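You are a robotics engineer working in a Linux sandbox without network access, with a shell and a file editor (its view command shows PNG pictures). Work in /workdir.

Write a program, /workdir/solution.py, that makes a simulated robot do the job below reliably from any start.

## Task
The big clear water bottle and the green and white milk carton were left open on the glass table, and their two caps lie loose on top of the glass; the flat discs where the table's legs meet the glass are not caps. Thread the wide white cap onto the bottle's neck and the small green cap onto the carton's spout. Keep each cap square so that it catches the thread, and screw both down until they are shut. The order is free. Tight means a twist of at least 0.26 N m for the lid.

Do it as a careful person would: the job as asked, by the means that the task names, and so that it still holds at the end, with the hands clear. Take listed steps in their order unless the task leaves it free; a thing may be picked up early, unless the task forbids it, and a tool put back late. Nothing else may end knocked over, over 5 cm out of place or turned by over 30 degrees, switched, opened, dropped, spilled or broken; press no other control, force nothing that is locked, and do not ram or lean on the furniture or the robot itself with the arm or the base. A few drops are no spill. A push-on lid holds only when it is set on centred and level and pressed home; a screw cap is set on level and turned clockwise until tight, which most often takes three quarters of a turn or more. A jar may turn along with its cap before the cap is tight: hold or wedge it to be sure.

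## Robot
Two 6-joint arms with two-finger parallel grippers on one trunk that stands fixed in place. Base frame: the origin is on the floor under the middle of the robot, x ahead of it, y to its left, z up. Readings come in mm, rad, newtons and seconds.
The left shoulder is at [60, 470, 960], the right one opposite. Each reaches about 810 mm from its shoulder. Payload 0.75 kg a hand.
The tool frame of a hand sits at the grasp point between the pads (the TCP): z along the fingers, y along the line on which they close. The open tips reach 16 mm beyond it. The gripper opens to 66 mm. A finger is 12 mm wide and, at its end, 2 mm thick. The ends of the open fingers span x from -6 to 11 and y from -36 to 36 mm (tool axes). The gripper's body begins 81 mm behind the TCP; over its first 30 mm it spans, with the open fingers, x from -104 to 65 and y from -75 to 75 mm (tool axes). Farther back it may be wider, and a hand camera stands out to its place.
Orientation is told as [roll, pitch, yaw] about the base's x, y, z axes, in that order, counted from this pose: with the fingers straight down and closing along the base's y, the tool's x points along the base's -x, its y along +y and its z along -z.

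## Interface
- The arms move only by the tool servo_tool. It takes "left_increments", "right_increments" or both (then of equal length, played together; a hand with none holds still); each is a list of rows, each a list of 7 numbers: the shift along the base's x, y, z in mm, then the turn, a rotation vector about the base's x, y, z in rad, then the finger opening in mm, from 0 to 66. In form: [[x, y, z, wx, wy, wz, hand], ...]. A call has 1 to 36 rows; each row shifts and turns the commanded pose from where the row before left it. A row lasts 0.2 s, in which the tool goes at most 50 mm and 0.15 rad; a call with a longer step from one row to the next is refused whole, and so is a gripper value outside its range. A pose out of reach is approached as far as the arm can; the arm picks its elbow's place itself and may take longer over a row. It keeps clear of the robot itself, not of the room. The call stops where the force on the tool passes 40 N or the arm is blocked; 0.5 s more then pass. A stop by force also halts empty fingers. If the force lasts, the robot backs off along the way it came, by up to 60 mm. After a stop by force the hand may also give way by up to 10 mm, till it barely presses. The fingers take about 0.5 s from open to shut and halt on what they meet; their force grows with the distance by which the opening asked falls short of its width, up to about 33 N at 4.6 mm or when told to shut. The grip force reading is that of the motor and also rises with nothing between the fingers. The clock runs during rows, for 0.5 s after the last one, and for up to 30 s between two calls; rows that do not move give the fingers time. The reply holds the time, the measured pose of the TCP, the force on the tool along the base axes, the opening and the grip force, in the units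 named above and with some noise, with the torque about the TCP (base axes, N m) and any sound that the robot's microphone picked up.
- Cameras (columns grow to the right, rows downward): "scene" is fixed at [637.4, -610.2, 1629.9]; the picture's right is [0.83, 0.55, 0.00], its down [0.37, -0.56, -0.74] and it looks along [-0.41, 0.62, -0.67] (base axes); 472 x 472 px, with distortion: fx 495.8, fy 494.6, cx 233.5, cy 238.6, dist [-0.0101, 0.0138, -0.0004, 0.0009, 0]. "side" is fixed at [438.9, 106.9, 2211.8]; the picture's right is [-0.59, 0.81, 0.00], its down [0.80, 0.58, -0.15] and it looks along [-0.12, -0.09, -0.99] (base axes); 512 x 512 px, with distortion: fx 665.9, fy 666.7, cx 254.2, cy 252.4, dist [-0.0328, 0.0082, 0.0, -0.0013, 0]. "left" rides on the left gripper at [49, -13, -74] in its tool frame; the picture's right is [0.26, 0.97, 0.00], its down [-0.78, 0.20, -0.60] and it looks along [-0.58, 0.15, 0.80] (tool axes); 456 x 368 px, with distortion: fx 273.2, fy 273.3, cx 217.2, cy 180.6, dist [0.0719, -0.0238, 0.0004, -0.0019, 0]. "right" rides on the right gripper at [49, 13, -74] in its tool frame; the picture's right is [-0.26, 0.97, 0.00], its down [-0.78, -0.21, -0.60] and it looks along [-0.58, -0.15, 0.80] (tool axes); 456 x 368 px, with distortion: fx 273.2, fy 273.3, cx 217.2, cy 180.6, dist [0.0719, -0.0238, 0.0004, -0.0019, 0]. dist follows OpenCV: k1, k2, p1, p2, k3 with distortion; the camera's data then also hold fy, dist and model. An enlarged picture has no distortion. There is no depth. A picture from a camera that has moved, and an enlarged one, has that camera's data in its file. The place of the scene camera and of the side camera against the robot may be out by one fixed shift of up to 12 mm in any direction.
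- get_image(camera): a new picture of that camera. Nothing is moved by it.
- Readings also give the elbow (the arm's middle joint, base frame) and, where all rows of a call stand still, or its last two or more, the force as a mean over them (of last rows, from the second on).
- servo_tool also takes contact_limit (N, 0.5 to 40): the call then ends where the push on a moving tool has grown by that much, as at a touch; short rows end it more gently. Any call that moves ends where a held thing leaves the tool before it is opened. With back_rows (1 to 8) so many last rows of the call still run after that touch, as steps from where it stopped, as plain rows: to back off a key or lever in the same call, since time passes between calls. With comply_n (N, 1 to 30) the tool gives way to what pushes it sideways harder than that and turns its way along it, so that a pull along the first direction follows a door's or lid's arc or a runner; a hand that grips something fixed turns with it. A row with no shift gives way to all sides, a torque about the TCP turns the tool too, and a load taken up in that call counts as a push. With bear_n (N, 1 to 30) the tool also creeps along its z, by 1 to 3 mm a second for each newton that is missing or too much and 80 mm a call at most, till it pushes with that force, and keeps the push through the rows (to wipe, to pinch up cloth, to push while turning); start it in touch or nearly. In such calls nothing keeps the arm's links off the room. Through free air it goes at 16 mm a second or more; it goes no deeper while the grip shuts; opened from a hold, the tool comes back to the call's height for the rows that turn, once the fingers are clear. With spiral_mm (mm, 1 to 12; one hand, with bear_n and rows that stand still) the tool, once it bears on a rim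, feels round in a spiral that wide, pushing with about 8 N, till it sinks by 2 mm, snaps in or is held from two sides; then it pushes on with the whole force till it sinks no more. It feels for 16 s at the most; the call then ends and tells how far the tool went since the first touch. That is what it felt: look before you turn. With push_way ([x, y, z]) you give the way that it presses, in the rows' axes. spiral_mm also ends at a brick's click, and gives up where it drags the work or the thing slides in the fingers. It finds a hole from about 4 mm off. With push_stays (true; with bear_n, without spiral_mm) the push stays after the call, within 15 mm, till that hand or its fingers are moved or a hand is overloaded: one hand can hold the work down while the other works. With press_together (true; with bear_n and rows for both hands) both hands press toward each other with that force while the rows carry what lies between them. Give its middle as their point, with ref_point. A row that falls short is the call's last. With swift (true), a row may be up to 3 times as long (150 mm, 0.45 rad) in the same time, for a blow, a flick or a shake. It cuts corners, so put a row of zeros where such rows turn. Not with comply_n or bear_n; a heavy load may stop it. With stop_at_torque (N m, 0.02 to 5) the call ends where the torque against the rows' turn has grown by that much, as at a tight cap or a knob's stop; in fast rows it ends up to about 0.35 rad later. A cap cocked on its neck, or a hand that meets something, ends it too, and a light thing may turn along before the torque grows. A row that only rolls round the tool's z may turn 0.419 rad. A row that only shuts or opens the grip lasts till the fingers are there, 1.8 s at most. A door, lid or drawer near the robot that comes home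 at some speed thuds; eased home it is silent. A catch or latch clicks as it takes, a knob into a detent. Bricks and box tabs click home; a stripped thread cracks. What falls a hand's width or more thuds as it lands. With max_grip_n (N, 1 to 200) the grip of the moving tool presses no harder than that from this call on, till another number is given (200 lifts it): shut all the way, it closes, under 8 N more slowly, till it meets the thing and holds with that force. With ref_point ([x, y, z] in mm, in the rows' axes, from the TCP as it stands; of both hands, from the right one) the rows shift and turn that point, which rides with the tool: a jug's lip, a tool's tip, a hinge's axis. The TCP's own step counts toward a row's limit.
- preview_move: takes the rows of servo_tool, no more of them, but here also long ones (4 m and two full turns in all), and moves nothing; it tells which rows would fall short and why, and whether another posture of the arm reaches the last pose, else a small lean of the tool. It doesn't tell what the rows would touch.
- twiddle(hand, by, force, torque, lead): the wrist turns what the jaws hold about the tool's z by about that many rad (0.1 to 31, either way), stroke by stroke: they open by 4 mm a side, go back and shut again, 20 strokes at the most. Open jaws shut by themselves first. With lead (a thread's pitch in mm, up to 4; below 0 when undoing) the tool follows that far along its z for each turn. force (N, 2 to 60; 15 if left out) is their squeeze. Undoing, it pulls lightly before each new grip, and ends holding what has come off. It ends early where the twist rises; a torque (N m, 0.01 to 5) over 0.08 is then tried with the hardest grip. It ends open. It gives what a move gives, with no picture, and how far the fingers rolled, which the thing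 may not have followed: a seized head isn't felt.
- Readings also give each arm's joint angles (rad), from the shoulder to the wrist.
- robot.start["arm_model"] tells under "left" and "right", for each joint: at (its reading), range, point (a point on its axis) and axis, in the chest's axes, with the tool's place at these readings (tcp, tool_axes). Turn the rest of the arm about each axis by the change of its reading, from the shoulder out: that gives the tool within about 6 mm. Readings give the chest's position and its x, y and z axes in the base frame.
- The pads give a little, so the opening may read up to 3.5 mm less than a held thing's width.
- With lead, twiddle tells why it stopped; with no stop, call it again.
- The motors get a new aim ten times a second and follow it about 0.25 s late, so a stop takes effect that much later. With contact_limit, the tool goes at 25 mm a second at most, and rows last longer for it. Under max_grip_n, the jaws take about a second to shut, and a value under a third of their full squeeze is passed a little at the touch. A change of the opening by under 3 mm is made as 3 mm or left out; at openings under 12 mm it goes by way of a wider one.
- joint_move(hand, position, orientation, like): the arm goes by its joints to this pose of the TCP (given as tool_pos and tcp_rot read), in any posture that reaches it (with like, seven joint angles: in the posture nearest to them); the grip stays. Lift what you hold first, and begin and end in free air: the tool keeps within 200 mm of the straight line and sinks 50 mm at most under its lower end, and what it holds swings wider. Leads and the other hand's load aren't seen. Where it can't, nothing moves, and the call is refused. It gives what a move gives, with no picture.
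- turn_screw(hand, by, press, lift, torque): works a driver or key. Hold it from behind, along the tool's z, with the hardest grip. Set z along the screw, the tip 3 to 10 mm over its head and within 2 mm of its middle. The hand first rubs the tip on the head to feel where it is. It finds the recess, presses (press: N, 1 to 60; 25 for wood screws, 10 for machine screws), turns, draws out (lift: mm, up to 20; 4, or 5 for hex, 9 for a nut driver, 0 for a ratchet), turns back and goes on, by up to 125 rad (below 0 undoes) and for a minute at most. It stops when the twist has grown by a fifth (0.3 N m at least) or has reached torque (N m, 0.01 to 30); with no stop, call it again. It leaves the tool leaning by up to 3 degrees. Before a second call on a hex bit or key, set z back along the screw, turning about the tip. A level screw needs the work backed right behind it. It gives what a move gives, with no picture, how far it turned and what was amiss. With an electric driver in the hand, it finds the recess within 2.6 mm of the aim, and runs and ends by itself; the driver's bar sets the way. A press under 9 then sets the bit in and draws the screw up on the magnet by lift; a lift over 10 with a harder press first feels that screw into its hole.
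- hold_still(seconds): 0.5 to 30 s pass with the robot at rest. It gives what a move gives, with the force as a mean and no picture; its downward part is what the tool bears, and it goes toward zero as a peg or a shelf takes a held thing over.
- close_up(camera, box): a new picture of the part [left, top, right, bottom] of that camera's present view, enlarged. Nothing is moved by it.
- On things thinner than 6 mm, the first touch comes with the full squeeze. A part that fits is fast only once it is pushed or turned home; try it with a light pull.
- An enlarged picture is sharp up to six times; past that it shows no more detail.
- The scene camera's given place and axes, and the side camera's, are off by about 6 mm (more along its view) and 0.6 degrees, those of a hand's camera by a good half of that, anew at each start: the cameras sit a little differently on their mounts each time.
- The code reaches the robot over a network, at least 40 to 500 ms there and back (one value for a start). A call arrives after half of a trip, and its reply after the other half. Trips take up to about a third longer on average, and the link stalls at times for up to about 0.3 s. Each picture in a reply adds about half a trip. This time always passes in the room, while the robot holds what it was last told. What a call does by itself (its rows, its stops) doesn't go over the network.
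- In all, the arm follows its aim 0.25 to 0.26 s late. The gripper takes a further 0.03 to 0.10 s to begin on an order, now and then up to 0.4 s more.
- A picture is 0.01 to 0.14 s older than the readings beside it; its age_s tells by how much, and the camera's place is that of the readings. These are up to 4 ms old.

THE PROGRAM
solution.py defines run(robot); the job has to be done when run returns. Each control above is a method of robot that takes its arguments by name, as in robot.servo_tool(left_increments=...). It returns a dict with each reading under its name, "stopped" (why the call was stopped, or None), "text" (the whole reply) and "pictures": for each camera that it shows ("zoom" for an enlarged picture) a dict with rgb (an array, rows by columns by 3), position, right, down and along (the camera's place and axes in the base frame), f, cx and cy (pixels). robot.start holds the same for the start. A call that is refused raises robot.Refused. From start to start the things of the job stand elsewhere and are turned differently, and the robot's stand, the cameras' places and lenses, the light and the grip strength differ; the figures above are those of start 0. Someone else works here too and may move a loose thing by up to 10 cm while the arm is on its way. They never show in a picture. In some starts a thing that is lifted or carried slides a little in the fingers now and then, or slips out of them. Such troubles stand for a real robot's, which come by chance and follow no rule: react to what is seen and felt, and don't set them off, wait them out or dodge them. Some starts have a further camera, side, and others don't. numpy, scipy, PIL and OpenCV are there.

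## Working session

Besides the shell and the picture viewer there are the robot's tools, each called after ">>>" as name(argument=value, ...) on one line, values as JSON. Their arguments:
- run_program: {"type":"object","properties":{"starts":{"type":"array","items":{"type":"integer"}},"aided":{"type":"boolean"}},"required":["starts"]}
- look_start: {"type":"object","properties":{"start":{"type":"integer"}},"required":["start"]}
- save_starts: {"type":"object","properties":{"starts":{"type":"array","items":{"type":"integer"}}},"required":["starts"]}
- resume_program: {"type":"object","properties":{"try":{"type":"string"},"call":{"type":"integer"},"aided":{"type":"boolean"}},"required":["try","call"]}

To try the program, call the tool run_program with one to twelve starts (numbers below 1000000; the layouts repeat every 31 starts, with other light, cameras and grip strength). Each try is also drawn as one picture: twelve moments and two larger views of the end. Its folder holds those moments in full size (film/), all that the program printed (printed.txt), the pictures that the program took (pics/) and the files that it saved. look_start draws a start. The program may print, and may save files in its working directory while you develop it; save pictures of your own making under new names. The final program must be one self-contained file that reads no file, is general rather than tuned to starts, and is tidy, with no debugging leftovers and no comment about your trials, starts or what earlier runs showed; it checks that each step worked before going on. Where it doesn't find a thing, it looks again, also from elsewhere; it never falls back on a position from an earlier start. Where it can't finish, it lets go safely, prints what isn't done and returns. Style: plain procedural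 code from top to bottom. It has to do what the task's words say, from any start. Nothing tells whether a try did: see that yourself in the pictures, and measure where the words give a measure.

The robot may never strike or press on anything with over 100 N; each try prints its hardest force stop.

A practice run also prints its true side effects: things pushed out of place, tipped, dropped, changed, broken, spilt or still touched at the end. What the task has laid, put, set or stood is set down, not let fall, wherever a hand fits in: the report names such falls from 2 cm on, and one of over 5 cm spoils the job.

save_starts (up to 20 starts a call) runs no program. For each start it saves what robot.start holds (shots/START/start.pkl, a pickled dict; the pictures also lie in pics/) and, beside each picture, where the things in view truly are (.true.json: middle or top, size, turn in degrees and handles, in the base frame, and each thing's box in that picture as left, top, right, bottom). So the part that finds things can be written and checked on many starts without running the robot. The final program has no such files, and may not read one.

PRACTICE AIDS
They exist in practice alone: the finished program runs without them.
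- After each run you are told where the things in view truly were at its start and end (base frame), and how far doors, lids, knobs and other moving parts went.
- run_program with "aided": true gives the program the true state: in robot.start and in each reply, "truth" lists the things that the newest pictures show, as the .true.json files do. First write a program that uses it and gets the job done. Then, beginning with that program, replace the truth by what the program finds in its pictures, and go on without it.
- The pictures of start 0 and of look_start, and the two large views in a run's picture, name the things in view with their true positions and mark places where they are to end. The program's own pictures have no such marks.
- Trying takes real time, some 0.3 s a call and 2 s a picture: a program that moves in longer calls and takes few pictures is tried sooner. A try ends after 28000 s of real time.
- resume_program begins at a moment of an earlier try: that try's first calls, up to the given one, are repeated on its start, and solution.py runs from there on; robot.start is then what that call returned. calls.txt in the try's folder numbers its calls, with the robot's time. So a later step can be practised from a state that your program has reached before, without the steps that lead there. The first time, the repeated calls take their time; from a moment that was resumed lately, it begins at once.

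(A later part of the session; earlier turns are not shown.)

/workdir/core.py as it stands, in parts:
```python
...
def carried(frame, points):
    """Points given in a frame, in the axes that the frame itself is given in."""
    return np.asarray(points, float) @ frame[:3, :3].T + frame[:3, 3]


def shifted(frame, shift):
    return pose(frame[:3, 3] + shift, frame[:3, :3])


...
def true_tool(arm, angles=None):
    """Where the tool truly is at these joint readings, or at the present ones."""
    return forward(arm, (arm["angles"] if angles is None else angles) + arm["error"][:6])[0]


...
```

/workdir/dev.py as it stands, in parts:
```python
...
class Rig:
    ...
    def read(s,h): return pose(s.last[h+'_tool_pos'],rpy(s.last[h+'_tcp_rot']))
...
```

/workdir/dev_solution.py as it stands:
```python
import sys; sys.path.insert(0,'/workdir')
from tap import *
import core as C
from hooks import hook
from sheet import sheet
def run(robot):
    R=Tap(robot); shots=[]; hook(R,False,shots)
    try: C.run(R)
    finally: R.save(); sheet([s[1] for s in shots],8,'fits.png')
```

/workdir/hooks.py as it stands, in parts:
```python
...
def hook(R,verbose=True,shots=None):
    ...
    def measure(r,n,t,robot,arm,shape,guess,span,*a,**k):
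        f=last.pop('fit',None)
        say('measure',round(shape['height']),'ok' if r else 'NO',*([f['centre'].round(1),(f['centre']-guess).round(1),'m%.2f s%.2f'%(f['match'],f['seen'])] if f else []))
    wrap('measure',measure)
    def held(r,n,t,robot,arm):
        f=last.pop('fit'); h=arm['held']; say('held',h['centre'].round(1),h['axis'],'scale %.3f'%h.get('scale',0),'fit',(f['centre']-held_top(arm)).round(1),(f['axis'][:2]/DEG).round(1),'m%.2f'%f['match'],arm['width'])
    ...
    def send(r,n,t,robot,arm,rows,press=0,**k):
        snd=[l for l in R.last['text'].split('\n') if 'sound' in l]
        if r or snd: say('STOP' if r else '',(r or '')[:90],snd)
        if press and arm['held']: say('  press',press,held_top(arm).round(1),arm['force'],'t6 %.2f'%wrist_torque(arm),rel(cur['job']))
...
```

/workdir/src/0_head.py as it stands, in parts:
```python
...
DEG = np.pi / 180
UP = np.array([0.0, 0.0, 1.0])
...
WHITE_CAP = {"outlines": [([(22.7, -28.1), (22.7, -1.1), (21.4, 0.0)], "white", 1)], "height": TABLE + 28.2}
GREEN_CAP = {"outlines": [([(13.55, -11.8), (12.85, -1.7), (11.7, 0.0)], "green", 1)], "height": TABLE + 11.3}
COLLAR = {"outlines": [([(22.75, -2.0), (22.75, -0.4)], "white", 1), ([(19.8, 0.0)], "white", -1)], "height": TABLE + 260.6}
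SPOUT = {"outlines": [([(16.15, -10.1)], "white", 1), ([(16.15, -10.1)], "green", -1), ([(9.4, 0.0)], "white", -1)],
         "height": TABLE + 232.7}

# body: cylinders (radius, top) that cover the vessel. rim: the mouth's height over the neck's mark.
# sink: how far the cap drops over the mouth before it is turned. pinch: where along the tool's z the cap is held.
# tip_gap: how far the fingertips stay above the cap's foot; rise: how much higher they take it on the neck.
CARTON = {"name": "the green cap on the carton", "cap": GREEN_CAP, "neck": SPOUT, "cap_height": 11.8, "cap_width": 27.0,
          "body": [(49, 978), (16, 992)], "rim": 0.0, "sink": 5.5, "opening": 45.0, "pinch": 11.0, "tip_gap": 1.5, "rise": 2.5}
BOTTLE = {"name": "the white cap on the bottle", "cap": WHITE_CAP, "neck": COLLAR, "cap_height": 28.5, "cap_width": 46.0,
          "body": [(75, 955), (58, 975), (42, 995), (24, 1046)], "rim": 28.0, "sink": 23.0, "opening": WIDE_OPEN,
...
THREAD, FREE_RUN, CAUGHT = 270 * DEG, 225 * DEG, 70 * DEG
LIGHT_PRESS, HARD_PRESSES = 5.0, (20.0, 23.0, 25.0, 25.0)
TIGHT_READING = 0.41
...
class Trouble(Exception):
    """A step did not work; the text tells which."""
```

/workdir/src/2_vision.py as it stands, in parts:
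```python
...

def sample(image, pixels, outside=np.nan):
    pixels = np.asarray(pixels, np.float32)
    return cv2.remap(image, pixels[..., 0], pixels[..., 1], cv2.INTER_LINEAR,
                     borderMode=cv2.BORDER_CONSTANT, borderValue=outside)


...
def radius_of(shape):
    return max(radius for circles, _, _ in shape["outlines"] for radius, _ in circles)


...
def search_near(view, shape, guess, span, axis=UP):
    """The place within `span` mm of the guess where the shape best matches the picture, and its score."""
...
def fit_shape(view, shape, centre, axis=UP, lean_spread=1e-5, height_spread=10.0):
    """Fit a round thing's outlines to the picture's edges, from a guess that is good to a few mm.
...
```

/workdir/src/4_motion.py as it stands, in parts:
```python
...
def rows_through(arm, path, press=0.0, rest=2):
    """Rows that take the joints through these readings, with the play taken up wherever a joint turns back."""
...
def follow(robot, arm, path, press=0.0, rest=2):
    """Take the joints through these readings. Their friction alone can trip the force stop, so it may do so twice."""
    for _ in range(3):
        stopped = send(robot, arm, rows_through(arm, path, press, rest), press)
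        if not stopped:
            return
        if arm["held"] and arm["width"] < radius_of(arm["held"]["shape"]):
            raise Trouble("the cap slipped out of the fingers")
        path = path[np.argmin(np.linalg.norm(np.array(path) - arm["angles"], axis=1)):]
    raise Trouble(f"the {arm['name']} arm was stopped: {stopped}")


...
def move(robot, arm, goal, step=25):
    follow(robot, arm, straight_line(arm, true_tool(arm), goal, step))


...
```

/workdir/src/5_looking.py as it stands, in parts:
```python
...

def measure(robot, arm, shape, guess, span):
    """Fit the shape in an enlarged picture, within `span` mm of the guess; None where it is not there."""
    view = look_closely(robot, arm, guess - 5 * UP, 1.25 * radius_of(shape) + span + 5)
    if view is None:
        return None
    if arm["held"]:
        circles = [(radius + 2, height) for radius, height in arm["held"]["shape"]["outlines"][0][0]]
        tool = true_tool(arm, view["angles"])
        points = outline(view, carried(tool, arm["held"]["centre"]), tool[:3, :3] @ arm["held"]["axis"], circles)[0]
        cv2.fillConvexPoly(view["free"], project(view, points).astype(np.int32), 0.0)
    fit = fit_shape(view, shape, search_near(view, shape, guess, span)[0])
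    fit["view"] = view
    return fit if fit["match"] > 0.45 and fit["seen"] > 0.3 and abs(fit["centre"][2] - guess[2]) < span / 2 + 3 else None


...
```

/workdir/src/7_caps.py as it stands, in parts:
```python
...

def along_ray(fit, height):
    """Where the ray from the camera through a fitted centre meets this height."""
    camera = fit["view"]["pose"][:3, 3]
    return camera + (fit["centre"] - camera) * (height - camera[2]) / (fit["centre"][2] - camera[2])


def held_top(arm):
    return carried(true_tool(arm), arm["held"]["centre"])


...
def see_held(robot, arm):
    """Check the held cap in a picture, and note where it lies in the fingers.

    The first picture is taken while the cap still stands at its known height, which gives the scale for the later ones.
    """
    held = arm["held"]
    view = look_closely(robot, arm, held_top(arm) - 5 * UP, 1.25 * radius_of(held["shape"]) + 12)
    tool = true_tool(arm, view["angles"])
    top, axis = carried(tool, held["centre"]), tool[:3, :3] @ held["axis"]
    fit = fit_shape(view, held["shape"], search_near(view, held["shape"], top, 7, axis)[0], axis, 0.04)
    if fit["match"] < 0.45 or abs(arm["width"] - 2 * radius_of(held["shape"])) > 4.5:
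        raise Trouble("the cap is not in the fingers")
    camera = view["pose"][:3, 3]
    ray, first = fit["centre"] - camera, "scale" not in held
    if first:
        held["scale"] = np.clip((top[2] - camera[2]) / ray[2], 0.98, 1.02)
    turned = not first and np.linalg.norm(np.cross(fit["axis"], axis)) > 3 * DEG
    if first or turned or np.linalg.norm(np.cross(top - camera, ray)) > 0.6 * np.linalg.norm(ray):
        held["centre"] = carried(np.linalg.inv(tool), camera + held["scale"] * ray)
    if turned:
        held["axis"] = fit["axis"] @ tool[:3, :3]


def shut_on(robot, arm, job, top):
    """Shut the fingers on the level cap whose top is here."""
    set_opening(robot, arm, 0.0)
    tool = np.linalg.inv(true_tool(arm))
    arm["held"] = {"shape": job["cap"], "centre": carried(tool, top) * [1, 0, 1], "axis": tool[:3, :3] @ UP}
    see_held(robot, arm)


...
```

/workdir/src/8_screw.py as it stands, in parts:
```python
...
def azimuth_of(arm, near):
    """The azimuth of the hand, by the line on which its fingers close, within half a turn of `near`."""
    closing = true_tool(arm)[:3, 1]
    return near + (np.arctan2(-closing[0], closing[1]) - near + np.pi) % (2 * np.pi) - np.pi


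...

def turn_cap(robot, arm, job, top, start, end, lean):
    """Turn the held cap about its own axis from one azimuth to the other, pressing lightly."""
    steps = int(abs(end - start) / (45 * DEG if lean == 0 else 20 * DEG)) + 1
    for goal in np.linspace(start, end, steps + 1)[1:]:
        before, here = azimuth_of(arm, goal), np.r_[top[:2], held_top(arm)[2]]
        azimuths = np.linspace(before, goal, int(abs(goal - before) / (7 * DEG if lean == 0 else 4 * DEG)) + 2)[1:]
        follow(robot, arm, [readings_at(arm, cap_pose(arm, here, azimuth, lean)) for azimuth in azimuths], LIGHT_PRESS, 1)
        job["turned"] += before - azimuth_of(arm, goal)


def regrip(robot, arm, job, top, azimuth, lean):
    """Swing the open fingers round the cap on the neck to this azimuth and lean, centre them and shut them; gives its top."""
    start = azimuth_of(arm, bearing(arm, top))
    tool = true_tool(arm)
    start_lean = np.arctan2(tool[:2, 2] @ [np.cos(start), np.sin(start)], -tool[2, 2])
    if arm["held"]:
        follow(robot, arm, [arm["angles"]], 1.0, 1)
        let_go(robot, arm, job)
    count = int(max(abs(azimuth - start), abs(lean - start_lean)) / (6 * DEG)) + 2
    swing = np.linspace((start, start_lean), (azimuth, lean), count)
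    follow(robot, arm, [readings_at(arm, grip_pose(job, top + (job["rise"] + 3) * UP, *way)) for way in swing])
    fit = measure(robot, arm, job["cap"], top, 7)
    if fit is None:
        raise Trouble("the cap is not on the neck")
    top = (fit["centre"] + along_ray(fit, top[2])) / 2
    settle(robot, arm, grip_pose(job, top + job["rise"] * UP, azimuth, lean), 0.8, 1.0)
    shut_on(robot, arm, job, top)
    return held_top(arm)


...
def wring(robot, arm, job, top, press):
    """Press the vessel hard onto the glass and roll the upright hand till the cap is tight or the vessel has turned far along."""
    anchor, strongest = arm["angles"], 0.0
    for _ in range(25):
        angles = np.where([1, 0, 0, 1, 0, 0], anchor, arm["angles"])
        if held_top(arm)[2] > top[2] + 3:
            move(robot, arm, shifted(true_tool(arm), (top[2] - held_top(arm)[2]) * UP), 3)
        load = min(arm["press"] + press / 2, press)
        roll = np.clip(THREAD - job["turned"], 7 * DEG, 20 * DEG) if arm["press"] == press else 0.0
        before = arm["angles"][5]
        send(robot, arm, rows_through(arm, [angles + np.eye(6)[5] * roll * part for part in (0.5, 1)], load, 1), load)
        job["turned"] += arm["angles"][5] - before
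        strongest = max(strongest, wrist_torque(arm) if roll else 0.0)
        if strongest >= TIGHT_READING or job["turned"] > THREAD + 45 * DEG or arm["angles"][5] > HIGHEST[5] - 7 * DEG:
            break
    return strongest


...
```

View /workdir/t.png

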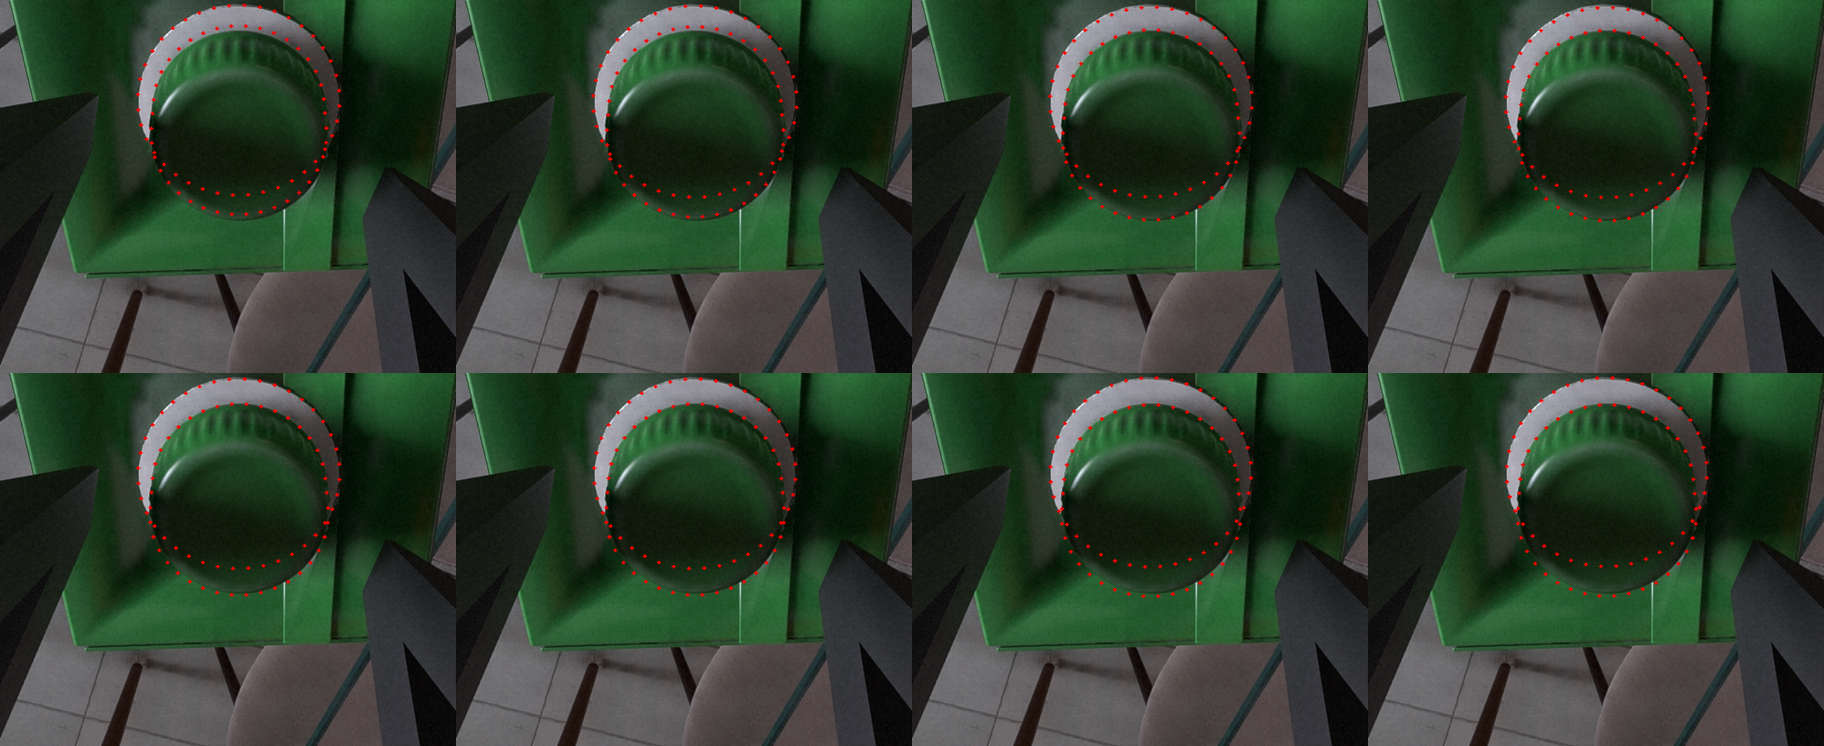

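```bash
cd /workdir && python - <<'E'
def sub(p,a,b,n=1):
    s=open(p).read(); assert s.count(a)>=1,(p,a); open(p,'w').write(s.replace(a,b))
sub('src/0_head.py','''
# body: cylinders''','''CAPPED_SPOUT = {"outlines": GREEN_CAP["outlines"] + [([(16.15, -14.6)], "white", 1)]}

# body: cylinders''')
sub('src/0_head.py','"cap": GREEN_CAP, "neck": SPOUT,','"cap": GREEN_CAP, "neck": SPOUT, "capped": CAPPED_SPOUT,')
sub('src/0_head.py','"cap": WHITE_CAP, "neck": COLLAR,','"cap": WHITE_CAP, "neck": COLLAR, "capped": WHITE_CAP,')
sub('src/0_head.py','LIGHT_PRESS, HARD_PRESSES = 5.0,','LIGHT_PRESS, HARD_PRESSES = 6.0,')
sub('src/4_motion.py','''arm["width"] < radius_of(arm["held"]["shape"])''','''arm["width"] < arm["held"]["width"] - 5''')
sub('src/5_looking.py','''def measure(robot, arm, shape, guess, span):
    """Fit the shape in an enlarged picture, within `span` mm of the guess; None where it is not there."""''','''def measure(robot, arm, shape, guess, span, known_height=False):
    """Fit the shape in an enlarged picture, within `span` mm of the guess; None where it is not there."""''')
sub('src/5_looking.py','''    fit = fit_shape(view, shape, search_near(view, shape, guess, span)[0])
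''','''    found = search_near(view, shape, guess, span)[0]
    fit = fit_shape(view, shape, along_ray(view, found, guess[2]), height_spread=1.0) if known_height else fit_shape(view, shape, found)
''')
sub('src/5_looking.py','fit["match"] > 0.45','fit["match"] > 0.4')
sub('src/7_caps.py','''def along_ray(fit, height):
    """Where the ray from the camera through a fitted centre meets this height."""
    camera = fit["view"]["pose"][:3, 3]
    return camera + (fit["centre"] - camera) * (height - camera[2]) / (fit["centre"][2] - camera[2])


''','')
sub('src/2_vision.py','''def sample(image''','''def along_ray(view, point, height):
    """Where the ray from the camera through a point meets this height."""
    camera = view["pose"][:3, 3]
    return camera + (point - camera) * (height - camera[2]) / (point[2] - camera[2])


def sample(image''')
sub('src/7_caps.py','along_ray(fit, ','along_ray(fit["view"], fit["centre"], ')
sub('src/7_caps.py','''    if fit["match"] < 0.45 or abs(arm["width"] - 2 * radius_of(held["shape"])) > 4.5:''','''    if fit["match"] < 0.4 or abs(arm["width"] - held["width"]) > 4:''')
sub('src/7_caps.py','''    arm["held"] = {"shape": job["cap"], "centre": carried(tool, top) * [1, 0, 1], "axis": tool[:3, :3] @ UP}
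    see_held(robot, arm)
''','''    arm["held"] = {"shape": job["cap"], "width": job["cap_width"] - 1, "centre": carried(tool, top) * [1, 0, 1], "axis": tool[:3, :3] @ UP}
    if abs(arm["width"] - arm["held"]["width"]) > 4:
        raise Trouble("the fingers did not shut on the cap")
''')
sub('src/7_caps.py','''    shut_on(robot, arm, job, top)
    move(robot, arm, shifted(true_tool(arm), 15 * UP), 8)''','''    shut_on(robot, arm, job, top)
    see_held(robot, arm)
    move(robot, arm, shifted(true_tool(arm), 15 * UP), 8)''')
sub('src/8_screw.py','''def turn_cap(robot, arm, job, top, start, end, lean):
    """Turn the held cap about its own axis from one azimuth to the other, pressing lightly."""
    steps = int(abs(end - start) / (45 * DEG if lean == 0 else 20 * DEG)) + 1
    for goal in np.linspace(start, end, steps + 1)[1:]:
        before, here = azimuth_of(arm, goal), np.r_[top[:2], held_top(arm)[2]]
        azimuths = np.linspace(before, goal, int(abs(goal - before) / (7 * DEG if lean == 0 else 4 * DEG)) + 2)[1:]
''','''def roll_wrist(robot, arm, job, anchor, roll, press):
    """Roll the upright hand clockwise by its last joint alone, with the waist and the forearm kept at the anchor."""
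    angles, before = np.where([1, 0, 0, 1, 0, 0], anchor, arm["angles"]), arm["angles"][5]
    path = [angles + np.eye(6)[5] * part for part in np.linspace(0, roll, int(roll / (8 * DEG)) + 3)[1:]]
    send(robot, arm, rows_through(arm, path, press, 1), press)
    job["turned"] += arm["angles"][5] - before


def turn_cap(robot, arm, job, top, start, end, lean):
    """Turn the held cap about its own axis from one azimuth to the other, pressing lightly."""
    steps, anchor = int(abs(end - start) / (45 * DEG if lean == 0 else 20 * DEG)) + 1, arm["angles"]
    for goal in np.linspace(start, end, steps + 1)[1:]:
        before, here = azimuth_of(arm, goal), np.r_[top[:2], held_top(arm)[2]]
        if lean == 0:
            roll_wrist(robot, arm, job, anchor, max(before - goal, 0), LIGHT_PRESS)
            continue
        azimuths = np.linspace(before, goal, int(abs(goal - before) / (4 * DEG)) + 2)[1:]
''')
sub('src/8_screw.py','''    fit = measure(robot, arm, job["cap"], top, 7)
    if fit is None:
        raise Trouble("the cap is not on the neck")
    top = (fit["centre"] + along_ray(fit, top[2])) / 2
''','''    fit = measure(robot, arm, job["capped"], top, 12, known_height=True)
    if fit is None:
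        raise Trouble("the cap is not on the neck")
    top = fit["centre"]
''')
sub('src/8_screw.py','''        angles = np.where([1, 0, 0, 1, 0, 0], anchor, arm["angles"])
        if held_top''','''        if held_top''')
sub('src/8_screw.py','''        before = arm["angles"][5]
        send(robot, arm, rows_through(arm, [angles + np.eye(6)[5] * roll * part for part in (0.5, 1)], load, 1), load)
        job["turned"] += arm["angles"][5] - before
''','''        roll_wrist(robot, arm, job, anchor, roll, load)
''')
sub('hooks.py',"round(shape['height'])","round(shape.get('height',0))")
E
./build.sh; cp dev_solution.py solution.py; python -c "import core"
```

```text
(no output)
```

>>> run_program(starts=[0], aided=true)

```text
start 0: the program crashed; ended at 347 s after 235 calls; force stops 0; side effects: water jug was pushed out of place; picture: runs/033_start0/film.png
truly, at the start (base frame, mm): big water bottle middle [430.0, 0.0, 894.0], turned -90.0 degrees; milk carton middle [476.0, 197.0, 866.0], turned 40.0 degrees; lid middle [290.0, 100.0, 755.0], turned -90.0 degrees
truly, at the end (base frame, mm): big water bottle middle [362.0, -74.0, 894.0], turned -56.0 degrees; milk carton middle [484.0, 206.0, 866.0], turned 40.0 degrees; lid middle [362.0, -74.0, 1028.0], turned -3.0 degrees; lid middle [484.0, 206.0, 981.0], turned -135.0 degrees
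042.2] [-0.5  0.5 24.8] t6 0.11 rel 234 turned 244 wc[361, -73, 1028] y2 t0 bottle[361, -73, 894] y-75 t0
[222|331]   press 20.0 [ 359.7  -75.7 1042.1] [-14.5 -17.7  10.6] t6 0.10 rel 240 turned 264 wc[361, -73, 1028] y-4 t0 bottle[361, -73, 894] y-75 t0
[223|332]   press 20.0 [ 359.8  -75.6 1041.9] [-10.2 -12.7  16.8] t6 0.22 rel 247 turned 271 wc[361, -73, 1028] y-11 t0 bottle[361, -73, 894] y-75 t0
[224|333]   press 20.0 [ 359.8  -75.7 1041.8] [-13.1 -15.5  12.5] t6 0.33 rel 253 turned 278 wc[361, -73, 1028] y-17 t0 bottle[361, -73, 894] y-75 t0
[225|334]   press 20.0 [ 359.8  -75.5 1041.7] [-3.6 -3.6 22. ] t6 0.42 rel 259 turned 284 wc[361, -73, 1028] y-23 t0 bottle[361, -73, 894] y-75 t0
[225|334] WRING 0.42 rel 259 turned 290 wc[361, -73, 1028] y-23 t0 bottle[361, -73, 894] y-75 t0
[226|336]   move [ 4.7 10.8  0.7] wc[364, -74, 1031] y-24 t0 bottle[365, -74, 897] y-76 t0
[231|342]   press 3.0 [ 360.7  -77.5 1042.4] [20.  23.1  7.7] t6 0.08 rel 258 turned 270 wc[362, -74, 1028] y-3 t0 bottle[362, -74, 894] y-56 t0
[231|342] CARRY_VESSEL [ 360.7   -77.47 1042.39] rel 258 turned 270 wc[362, -74, 1028] y-3 t0 bottle[362, -74, 894] y-56 t0
[232|343]   press 1.0 [ 360.8  -77.3 1042.2] [3.3 3.6 9. ] t6 0.06 rel 258 turned 270 wc[362, -74, 1028] y-3 t0 bottle[362, -74, 894] y-56 t0
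[235|347] measure 778 NO [ 347.5  -90.3 1042.5] [-13.2 -12.9   0.2] m0.15 s0.67
Traceback (most recent call last):
  File "solution.py", line 8, in run
    try: C.run(R)
         ~~~~~^^^
  File "/workdir/core.py", line 1056, in run
    print(job["name"], close_vessel(robot, arms, job, other))
                       ~~~~~~~~~~~~^^^^^^^^^^^^^^^^^^^^^^^^^
  File "/workdir/hooks.py", line 9, in g
    n=R.n; t=time.process_time(); r=f(*a,**k)
                                    ~^^^^^^^^
  File "/workdir/core.py", line 1045, in close_vessel
    return screw_down(robot, arm, job, other, first, last, lean)
  File "/workdir/core.py", line 1017, in screw_down
    top = regrip(robot, arm, job, top, middle, lean)
  File "/workdir/hooks.py", line 9, in g
    n=R.n; t=time.process_time(); r=f(*a,**k)
                                    ~^^^^^^^^
  File "/workdir/core.py", line 953, in regrip
    raise Trouble("the cap is not on the neck")
core.Trouble: the cap is not on the neck
```

```bash
cd /workdir && sed -n '14,200p' runs/033_start0/printed.txt | cut -c1-200 | grep -v '^  File\|^    '
```

```text
[42|69] held [-1.1  1.5  6.2] [-0.  0. -1.] scale 1.003 fit [-1.3  1.1  0.1] [-0.2  1. ] m0.86 26.2
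[42|69] FETCH_CAP 0.0 rel 0 turned 0 gc[292, 98, 772] y-90 t1 carton[476, 197, 866] y40 t0
[45|79] held [-1.1  1.5  6.2] [-0.  0. -1.] scale 1.003 fit [ 0.1  1.6 -0. ] [-1.5 -0. ] m0.94 26.2
[46|79] measure 983 ok [468.7 189.6 983.6] [-0.   0.   1.2] m0.89 s1.00
[52|87]   move [-0.9  0.1  4.9] gc[476, 198, 988] y135 t0 carton[476, 197, 867] y40 t0
[53|88]   move [ 0.7 -0.   9.6] gc[478, 198, 993] y135 t0 carton[476, 197, 866] y40 t0
[59|95]   move [1.7 0.6 2.8] gc[479, 199, 986] y135 t0 carton[476, 197, 865] y40 t0
[60|96]   move [ 2.  -1.  11.4] gc[479, 197, 995] y135 t1 carton[476, 197, 866] y40 t0
[65|102]   move [0.5 1.1 5.1] gc[478, 199, 989] y135 t0 carton[476, 197, 866] y40 t0
[66|104]   move [-1.6 -1.2  6.5] gc[475, 197, 990] y135 t0 carton[476, 197, 866] y40 t0
[74|112]   move [0.6 1.6 3.1] gc[478, 200, 987] y135 t0 carton[476, 197, 866] y40 t0
[75|113]   move [ 2.5  0.6 11. ] gc[480, 199, 994] y135 t1 carton[476, 197, 866] y40 t0
[85|124]   move [-1.6 -0.8  0.4] gc[475, 197, 984] y135 t0 carton[475, 197, 867] y40 t0
[85|124] SEATED rel 0 turned 0 gc[475, 197, 984] y135 t0 carton[475, 197, 867] y40 t0
[86|126]   press 6.0 [469.4 190.6 989.1] [-12.5   9.9  -0.7] t6 0.06 rel 37 turned 0 gc[478, 198, 984] y98 t1 carton[476, 198, 867] y40 t1
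[87|128]   press 6.0 [469.3 189.  988.3] [-16.2  12.3   4.5] t6 0.02 rel 76 turned 37 gc[477, 196, 983] y59 t1 carton[476, 197, 867] y40 t1
[88|130]   press 6.0 [471.1 188.7 988.3] [ 5.  -4.6 12.8] t6 0.06 rel 112 turned 75 gc[478, 195, 983] y23 t1 carton[476, 196, 867] y40 t1
[89|132]   press 6.0 [472.4 187.6 987.9] [-15.5  11.   -0.1] t6 0.02 rel 145 turned 113 gc[478, 194, 983] y-15 t1 carton[478, 196, 867] y35 t1
[90|134]   press 6.0 [473.  187.8 987.2] [-10.1   9.5   5.5] t6 0.07 rel 180 turned 150 gc[479, 196, 982] y-53 t0 carton[479, 196, 867] y32 t0
[91|136]   press 6.0 [472.5 187.3 986.8] [-17.4  13.1   0.9] t6 0.06 rel 217 turned 188 gc[478, 196, 982] y-91 t1 carton[479, 197, 867] y31 t0
[92|137]   press 1.0 [472.6 187.2 986.9] [ 1.2 -0.5  4. ] t6 0.07 rel 217 turned 225 gc[479, 196, 982] y-91 t1 carton[479, 196, 867] y31 t0
[95|143] measure 0 ok [472.  189.3 987.8] [-0.6  2.1  1. ] m0.53 s1.00
[98|147] REGRIP [471.85 190.47 987.83] rel 217 turned 225 gc[479, 199, 982] y-91 t0 carton[479, 198, 867] y31 t0
[99|148]   press 10.0 [472.6 190.1 987. ] [13.6 -9.3 25.6] t6 0.03 rel 218 turned 225 gc[479, 198, 982] y-92 t1 carton[479, 197, 867] y31 t0
[100|150]   press 20.0 [472.7 189.9 986.9] [-3.2  4.  23. ] t6 -0.03 rel 217 turned 225 gc[479, 197, 982] y-91 t0 carton[479, 197, 866] y31 t0
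[101|151]   press 20.0 [472.9 189.7 986.6] [-17.6  11.7  13.5] t6 0.05 rel 237 turned 225 gc[479, 197, 981] y-111 t0 carton[479, 197, 866] y31 t0
[102|153]   press 20.0 [472.8 189.4 986.3] [ 1.8 -2.7 27.9] t6 0.22 rel 256 turned 245 gc[479, 197, 981] y-131 t0 carton[479, 197, 866] y30 t0
[103|154]   press 20.0 [472.7 189.4 986.4] [ 5.7 -4.1 25.4] t6 0.33 rel 263 turned 265 gc[479, 197, 981] y-138 t0 carton[479, 197, 866] y30 t0
[104|155]   press 20.0 [473.2 189.7 986.3] [-18.3  14.5  13.7] t6 0.24 rel 267 turned 271 gc[480, 198, 981] y-144 t0 carton[480, 198, 867] y28 t0
[105|156]   press 20.0 [473.6 189.6 986.1] [-8.5  7.4 19.2] t6 0.38 rel 271 turned 278 gc[480, 198, 981] y-150 t0 carton[480, 198, 866] y26 t0
[106|157]   press 20.0 [473.9 189.6 986. ] [-8.6  7.5 18.4] t6 0.37 rel 271 turned 284 gc[481, 198, 981] y-156 t0 carton[480, 198, 866] y20 t0
[107|159]   press 20.0 [473.8 189.3 986. ] [-8.1  7.5 19.2] t6 0.37 rel 271 turned 290 gc[480, 198, 981] y-162 t0 carton[480, 198, 866] y14 t0
[108|160]   press 20.0 [474. 189. 986.] [-9.   7.8 19.2] t6 0.37 rel 271 turned 296 gc[480, 197, 981] y-168 t0 carton[480, 197, 866] y8 t0
[109|161]   press 20.0 [474.1 188.5 986. ] [-3.5  3.2 22.7] t6 0.42 rel 271 turned 302 gc[480, 197, 981] y-174 t0 carton[480, 197, 866] y2 t0
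[109|161] WRING 0.42 rel 271 turned 309 gc[480, 197, 981] y-174 t0 carton[480, 197, 866] y2 t0
[110|163]   move [ 1.6 -1.9  7.7] gc[478, 196, 991] y-174 t1 carton[480, 196, 876] y1 t1
[117|172]   press 3.0 [473.1 192.1 986.8] [ 3.6 -3.  19.4] t6 0.02 rel 270 turned 270 gc[480, 200, 982] y-135 t2 carton[481, 203, 867] y40 t2
[117|172] CARRY_VESSEL [473.08 192.09 986.78] rel 270 turned 270 gc[480, 200, 982] y-135 t2 carton[481, 203, 867] y40 t2
[118|173]   press 1.0 [474.2 190.9 987.2] [ 4.8 -3.   3.2] t6 -0.01 rel 271 turned 270 gc[481, 199, 982] y-136 t2 carton[482, 202, 867] y40 t2
the green cap on the carton 0.42339781197244175
[120|176] plan left -4.5 300 35
[120|176] plan right 7.0 120 30
[131|202] measure 1011 ok [ 428.9   -2.4 1014.5] [6.9 7.6 3.9] m0.73 s1.00
[134|205] measure 1011 ok [ 430.1   -1.1 1012.2] [0.5 0.8 1.1] m0.69 s1.00
[137|213] measure 1011 ok [ 429.6   -0.6 1010.8] [ 1.8  0.1 -0.2] m0.80 s1.00
[140|217] measure 1011 ok [ 428.8   -0.6 1011.5] [0.3 0.5 0.6] m0.76 s1.00
[143|221] measure 1011 ok [ 431.2   -3.5 1010.7] [ 0.2  0.2 -0.3] m0.79 s1.00
[143|221] neck [ 431.43   -3.98 1011.01] err [ 0.2  0.1  0.1 -2.2  0.6  0.7  0.1 -0.2  0. ] [ 2.  -0.4  1.4]
[143|221] plan right 6.0 140 35
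[145|226] measure 778 NO
[148|229] measure 778 ok [ 309.2 -133.2  778.9] [ 3.2 12.8  0.7] m0.88 s1.00
[151|230] measure 778 ok [ 307.1 -132.1  778. ] [-0.3  0.5 -0.3] m0.82 s1.00
[156|237] held [-4.5  1.2 -6. ] [-0.57  0.   -0.82] scale 0.980 fit [-1.2  2.7 -0.2] [-0.6  0.1] m0.97 43.7
[158|239] held [-4.5  1.2 -6. ] [-0.57  0.   -0.82] scale 0.980 fit [-1.3  2.7 -0.3] [-1.  -0.2] m0.97 43.7
[158|239] FETCH_CAP 0.61 rel 0 turned 0 wc[311, -129, 783] y-90 t0 bottle[430, 0, 894] y-90 t0
[160|244] held [-4.5  1.2 -6. ] [-0.57  0.   -0.82] scale 0.980 fit [ 0.6  2.6 -0.3] [0.6 0.3] m0.86 43.5
[161|244] measure 1011 ok [ 429.1   -2.5 1009.9] [-2.3  1.5 -1.1] m0.86 s0.67
[169|254]   move [-0.6 -0.5 18.6] wc[430, 1, 1049] y-139 t0 bottle[430, 0, 894] y-90 t0
[170|256]   press 6.0 [ 430.4   -2.5 1044.2] [11.   6.9 24.8] t6 -0.03 rel 49 turned 0 wc[432, 2, 1031] y-139 t0 bottle[431, 1, 894] y-90 t1
[170|256] SEATED rel 0 turned 0 wc[432, 2, 1031] y-139 t0 bottle[431, 1, 894] y-90 t1
[171|258]   press 6.0 [ 432.6   -4.7 1044.3] [ 6.6  6.  -3.4] t6 -0.28 rel 22 turned 0 wc[435, -1, 1030] y-156 t0 bottle[435, -1, 894] y-85 t0
[172|260]   press 6.0 [ 431.8   -4.4 1044. ] [-0.2 -1.9 -0.2] t6 0.07 rel 36 turned 17 wc[435, 0, 1030] y-171 t0 bottle[435, 0, 894] y-86 t0
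[173|262]   press 6.0 [ 431.9   -3.6 1044. ] [ 2.4 -2.5 10.5] t6 0.02 rel 52 turned 32 wc[435, 0, 1030] y173 t0 bottle[435, 0, 894] y-86 t0
[174|264]   press 6.0 [ 432.1   -2.8 1044.2] [-10.  -18.8  -0.2] t6 0.16 rel 68 turned 48 wc[435, 0, 1030] y157 t0 bottle[435, 0, 894] y-86 t0
[175|265]   press 6.0 [ 431.9   -2.2 1044. ] [ -8.3 -18.5   0.3] t6 0.23 rel 84 turned 64 wc[435, 0, 1030] y141 t0 bottle[435, 0, 894] y-86 t0
[176|266]   press 1.0 [ 431.8   -2.3 1044.1] [-11.7 -21.9  -8.3] t6 0.04 rel 84 turned 80 wc[434, -1, 1030] y141 t0 bottle[435, 0, 894] y-86 t0
[179|270] measure 778 ok [ 427.1   -6.7 1045.2] [-4.8 -4.5  1.2] m0.45 s0.97
[189|281] REGRIP [ 427.43   -7.   1045.19] rel 84 turned 80 wc[432, 1, 1030] y141 t0 bottle[433, 1, 894] y-86 t0
[190|282]   move [-2.9 -3.8  7.3] wc[431, 1, 1037] y141 t1 bottle[431, 0, 901] y-86 t0
[200|296]   press 3.0 [ 360.9  -86.6 1046.2] [ 8.4 10.2 15.5] t6 0.11 rel 84 turned 80 wc[366, -78, 1031] y141 t2 bottle[370, -75, 896] y-86 t2
[200|296] CARRY_VESSEL [ 360.86  -86.56 1046.23] rel 84 turned 80 wc[366, -78, 1031] y141 t2 bottle[370, -75, 896] y-86 t2
[201|296]   press 1.0 [ 360.8  -86.7 1046.2] [-4.1 -5.9 -0.7] t6 0.06 rel 84 turned 80 wc[366, -78, 1031] y141 t2 bottle[370, -75, 896] y-86 t2
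[204|305] measure 778 ok [ 351.5  -76.6 1046.1] [-9.4 10.  -0.1] m0.68 s0.79
[207|309] REGRIP [ 349.76  -74.26 1046.14] rel 65 turned 80 wc[353, -69, 1031] y-173 t1 bottle[352, -67, 895] y-59 t1
[208|311]   press 6.0 [ 348.9  -70.7 1045.4] [ 7.  12.5 21.1] t6 0.07 rel 100 turned 80 wc[353, -68, 1030] y151 t1 bottle[352, -66, 895] y-60 t1
[209|313]   press 6.0 [ 354.1  -73.5 1045.4] [ -9.5 -12.6   0.5] t6 0.07 rel 126 turned 116 wc[357, -73, 1030] y113 t1 bottle[359, -72, 895] y-72 t1
[210|315]   press 6.0 [ 355.3  -72.5 1045.2] [ -6.7 -10.    0. ] t6 0.07 rel 160 turned 153 wc[357, -73, 1030] y78 t1 bottle[359, -72, 895] y-73 t1
[211|317]   press 6.0 [ 355.6  -71.7 1044.8] [ 8.1  6.3 18.9] t6 0.06 rel 194 turned 189 wc[356, -72, 1029] y42 t1 bottle[358, -72, 895] y-75 t1
[212|318]   press 1.0 [ 355.2  -71.6 1045. ] [ 2.5 -0.7 -0.5] t6 0.04 rel 194 turned 224 wc[355, -72, 1029] y42 t1 bottle[358, -72, 895] y-75 t1
[215|321] measure 778 ok [ 359.8  -76.8 1043.5] [ 4.2 -5.1 -1.3] m0.62 s0.90
[217|324] REGRIP [ 359.63  -76.82 1043.52] rel 194 turned 224 wc[360, -73, 1028] y42 t0 bottle[360, -73, 894] y-75 t0
[218|325]   press 10.0 [ 359.7  -76.8 1043.1] [-3.3 -2.  16.2] t6 -0.02 rel 194 turned 224 wc[360, -73, 1028] y42 t0 bottle[361, -73, 894] y-75 t0
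[219|326]   press 20.0 [ 359.8  -76.5 1042.9] [-10.6 -14.7  16.5] t6 -0.01 rel 194 turned 224 wc[361, -73, 1028] y42 t0 bottle[361, -73, 894] y-75 t0
[220|328]   press 20.0 [ 359.7  -76.2 1042.5] [-7.  -9.3 19. ] t6 0.10 rel 214 turned 224 wc[361, -73, 1028] y22 t0 bottle[361, -73, 894] y-75 t0
[221|330]   press 20.0 [ 359.6  -75.9 1042.2] [-0.5  0.5 24.8] t6 0.11 rel 234 turned 244 wc[361, -73, 1028] y2 t0 bottle[361, -73, 894] y-75 t0
[222|331]   press 20.0 [ 359.7  -75.7 1042.1] [-14.5 -17.7  10.6] t6 0.10 rel 240 turned 264 wc[361, -73, 1028] y-4 t0 bottle[361, -73, 894] y-75 t0
[223|332]   press 20.0 [ 359.8  -75.6 1041.9] [-10.2 -12.7  16.8] t6 0.22 rel 247 turned 271 wc[361, -73, 1028] y-11 t0 bottle[361, -73, 894] y-75 t0
[224|333]   press 20.0 [ 359.8  -75.7 1041.8] [-13.1 -15.5  12.5] t6 0.33 rel 253 turned 278 wc[361, -73, 1028] y-17 t0 bottle[361, -73, 894] y-75 t0
[225|334]   press 20.0 [ 359.8  -75.5 1041.7] [-3.6 -3.6 22. ] t6 0.42 rel 259 turned 284 wc[361, -73, 1028] y-23 t0 bottle[361, -73, 894] y-75 t0
[225|334] WRING 0.42 rel 259 turned 290 wc[361, -73, 1028] y-23 t0 bottle[361, -73, 894] y-75 t0
[226|336]   move [ 4.7 10.8  0.7] wc[364, -74, 1031] y-24 t0 bottle[365, -74, 897] y-76 t0
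[231|342]   press 3.0 [ 360.7  -77.5 1042.4] [20.  23.1  7.7] t6 0.08 rel 258 turned 270 wc[362, -74, 1028] y-3 t0 bottle[362, -74, 894] y-56 t0
[231|342] CARRY_VESSEL [ 360.7   -77.47 1042.39] rel 258 turned 270 wc[362, -74, 1028] y-3 t0 bottle[362, -74, 894] y-56 t0
[232|343]   press 1.0 [ 360.8  -77.3 1042.2] [3.3 3.6 9. ] t6 0.06 rel 258 turned 270 wc[362, -74, 1028] y-3 t0 bottle[362, -74, 894] y-56 t0
[235|347] measure 778 NO [ 347.5  -90.3 1042.5] [-13.2 -12.9   0.2] m0.15 s0.67
Traceback (most recent call last):
core.Trouble: the cap is not on the neck
```

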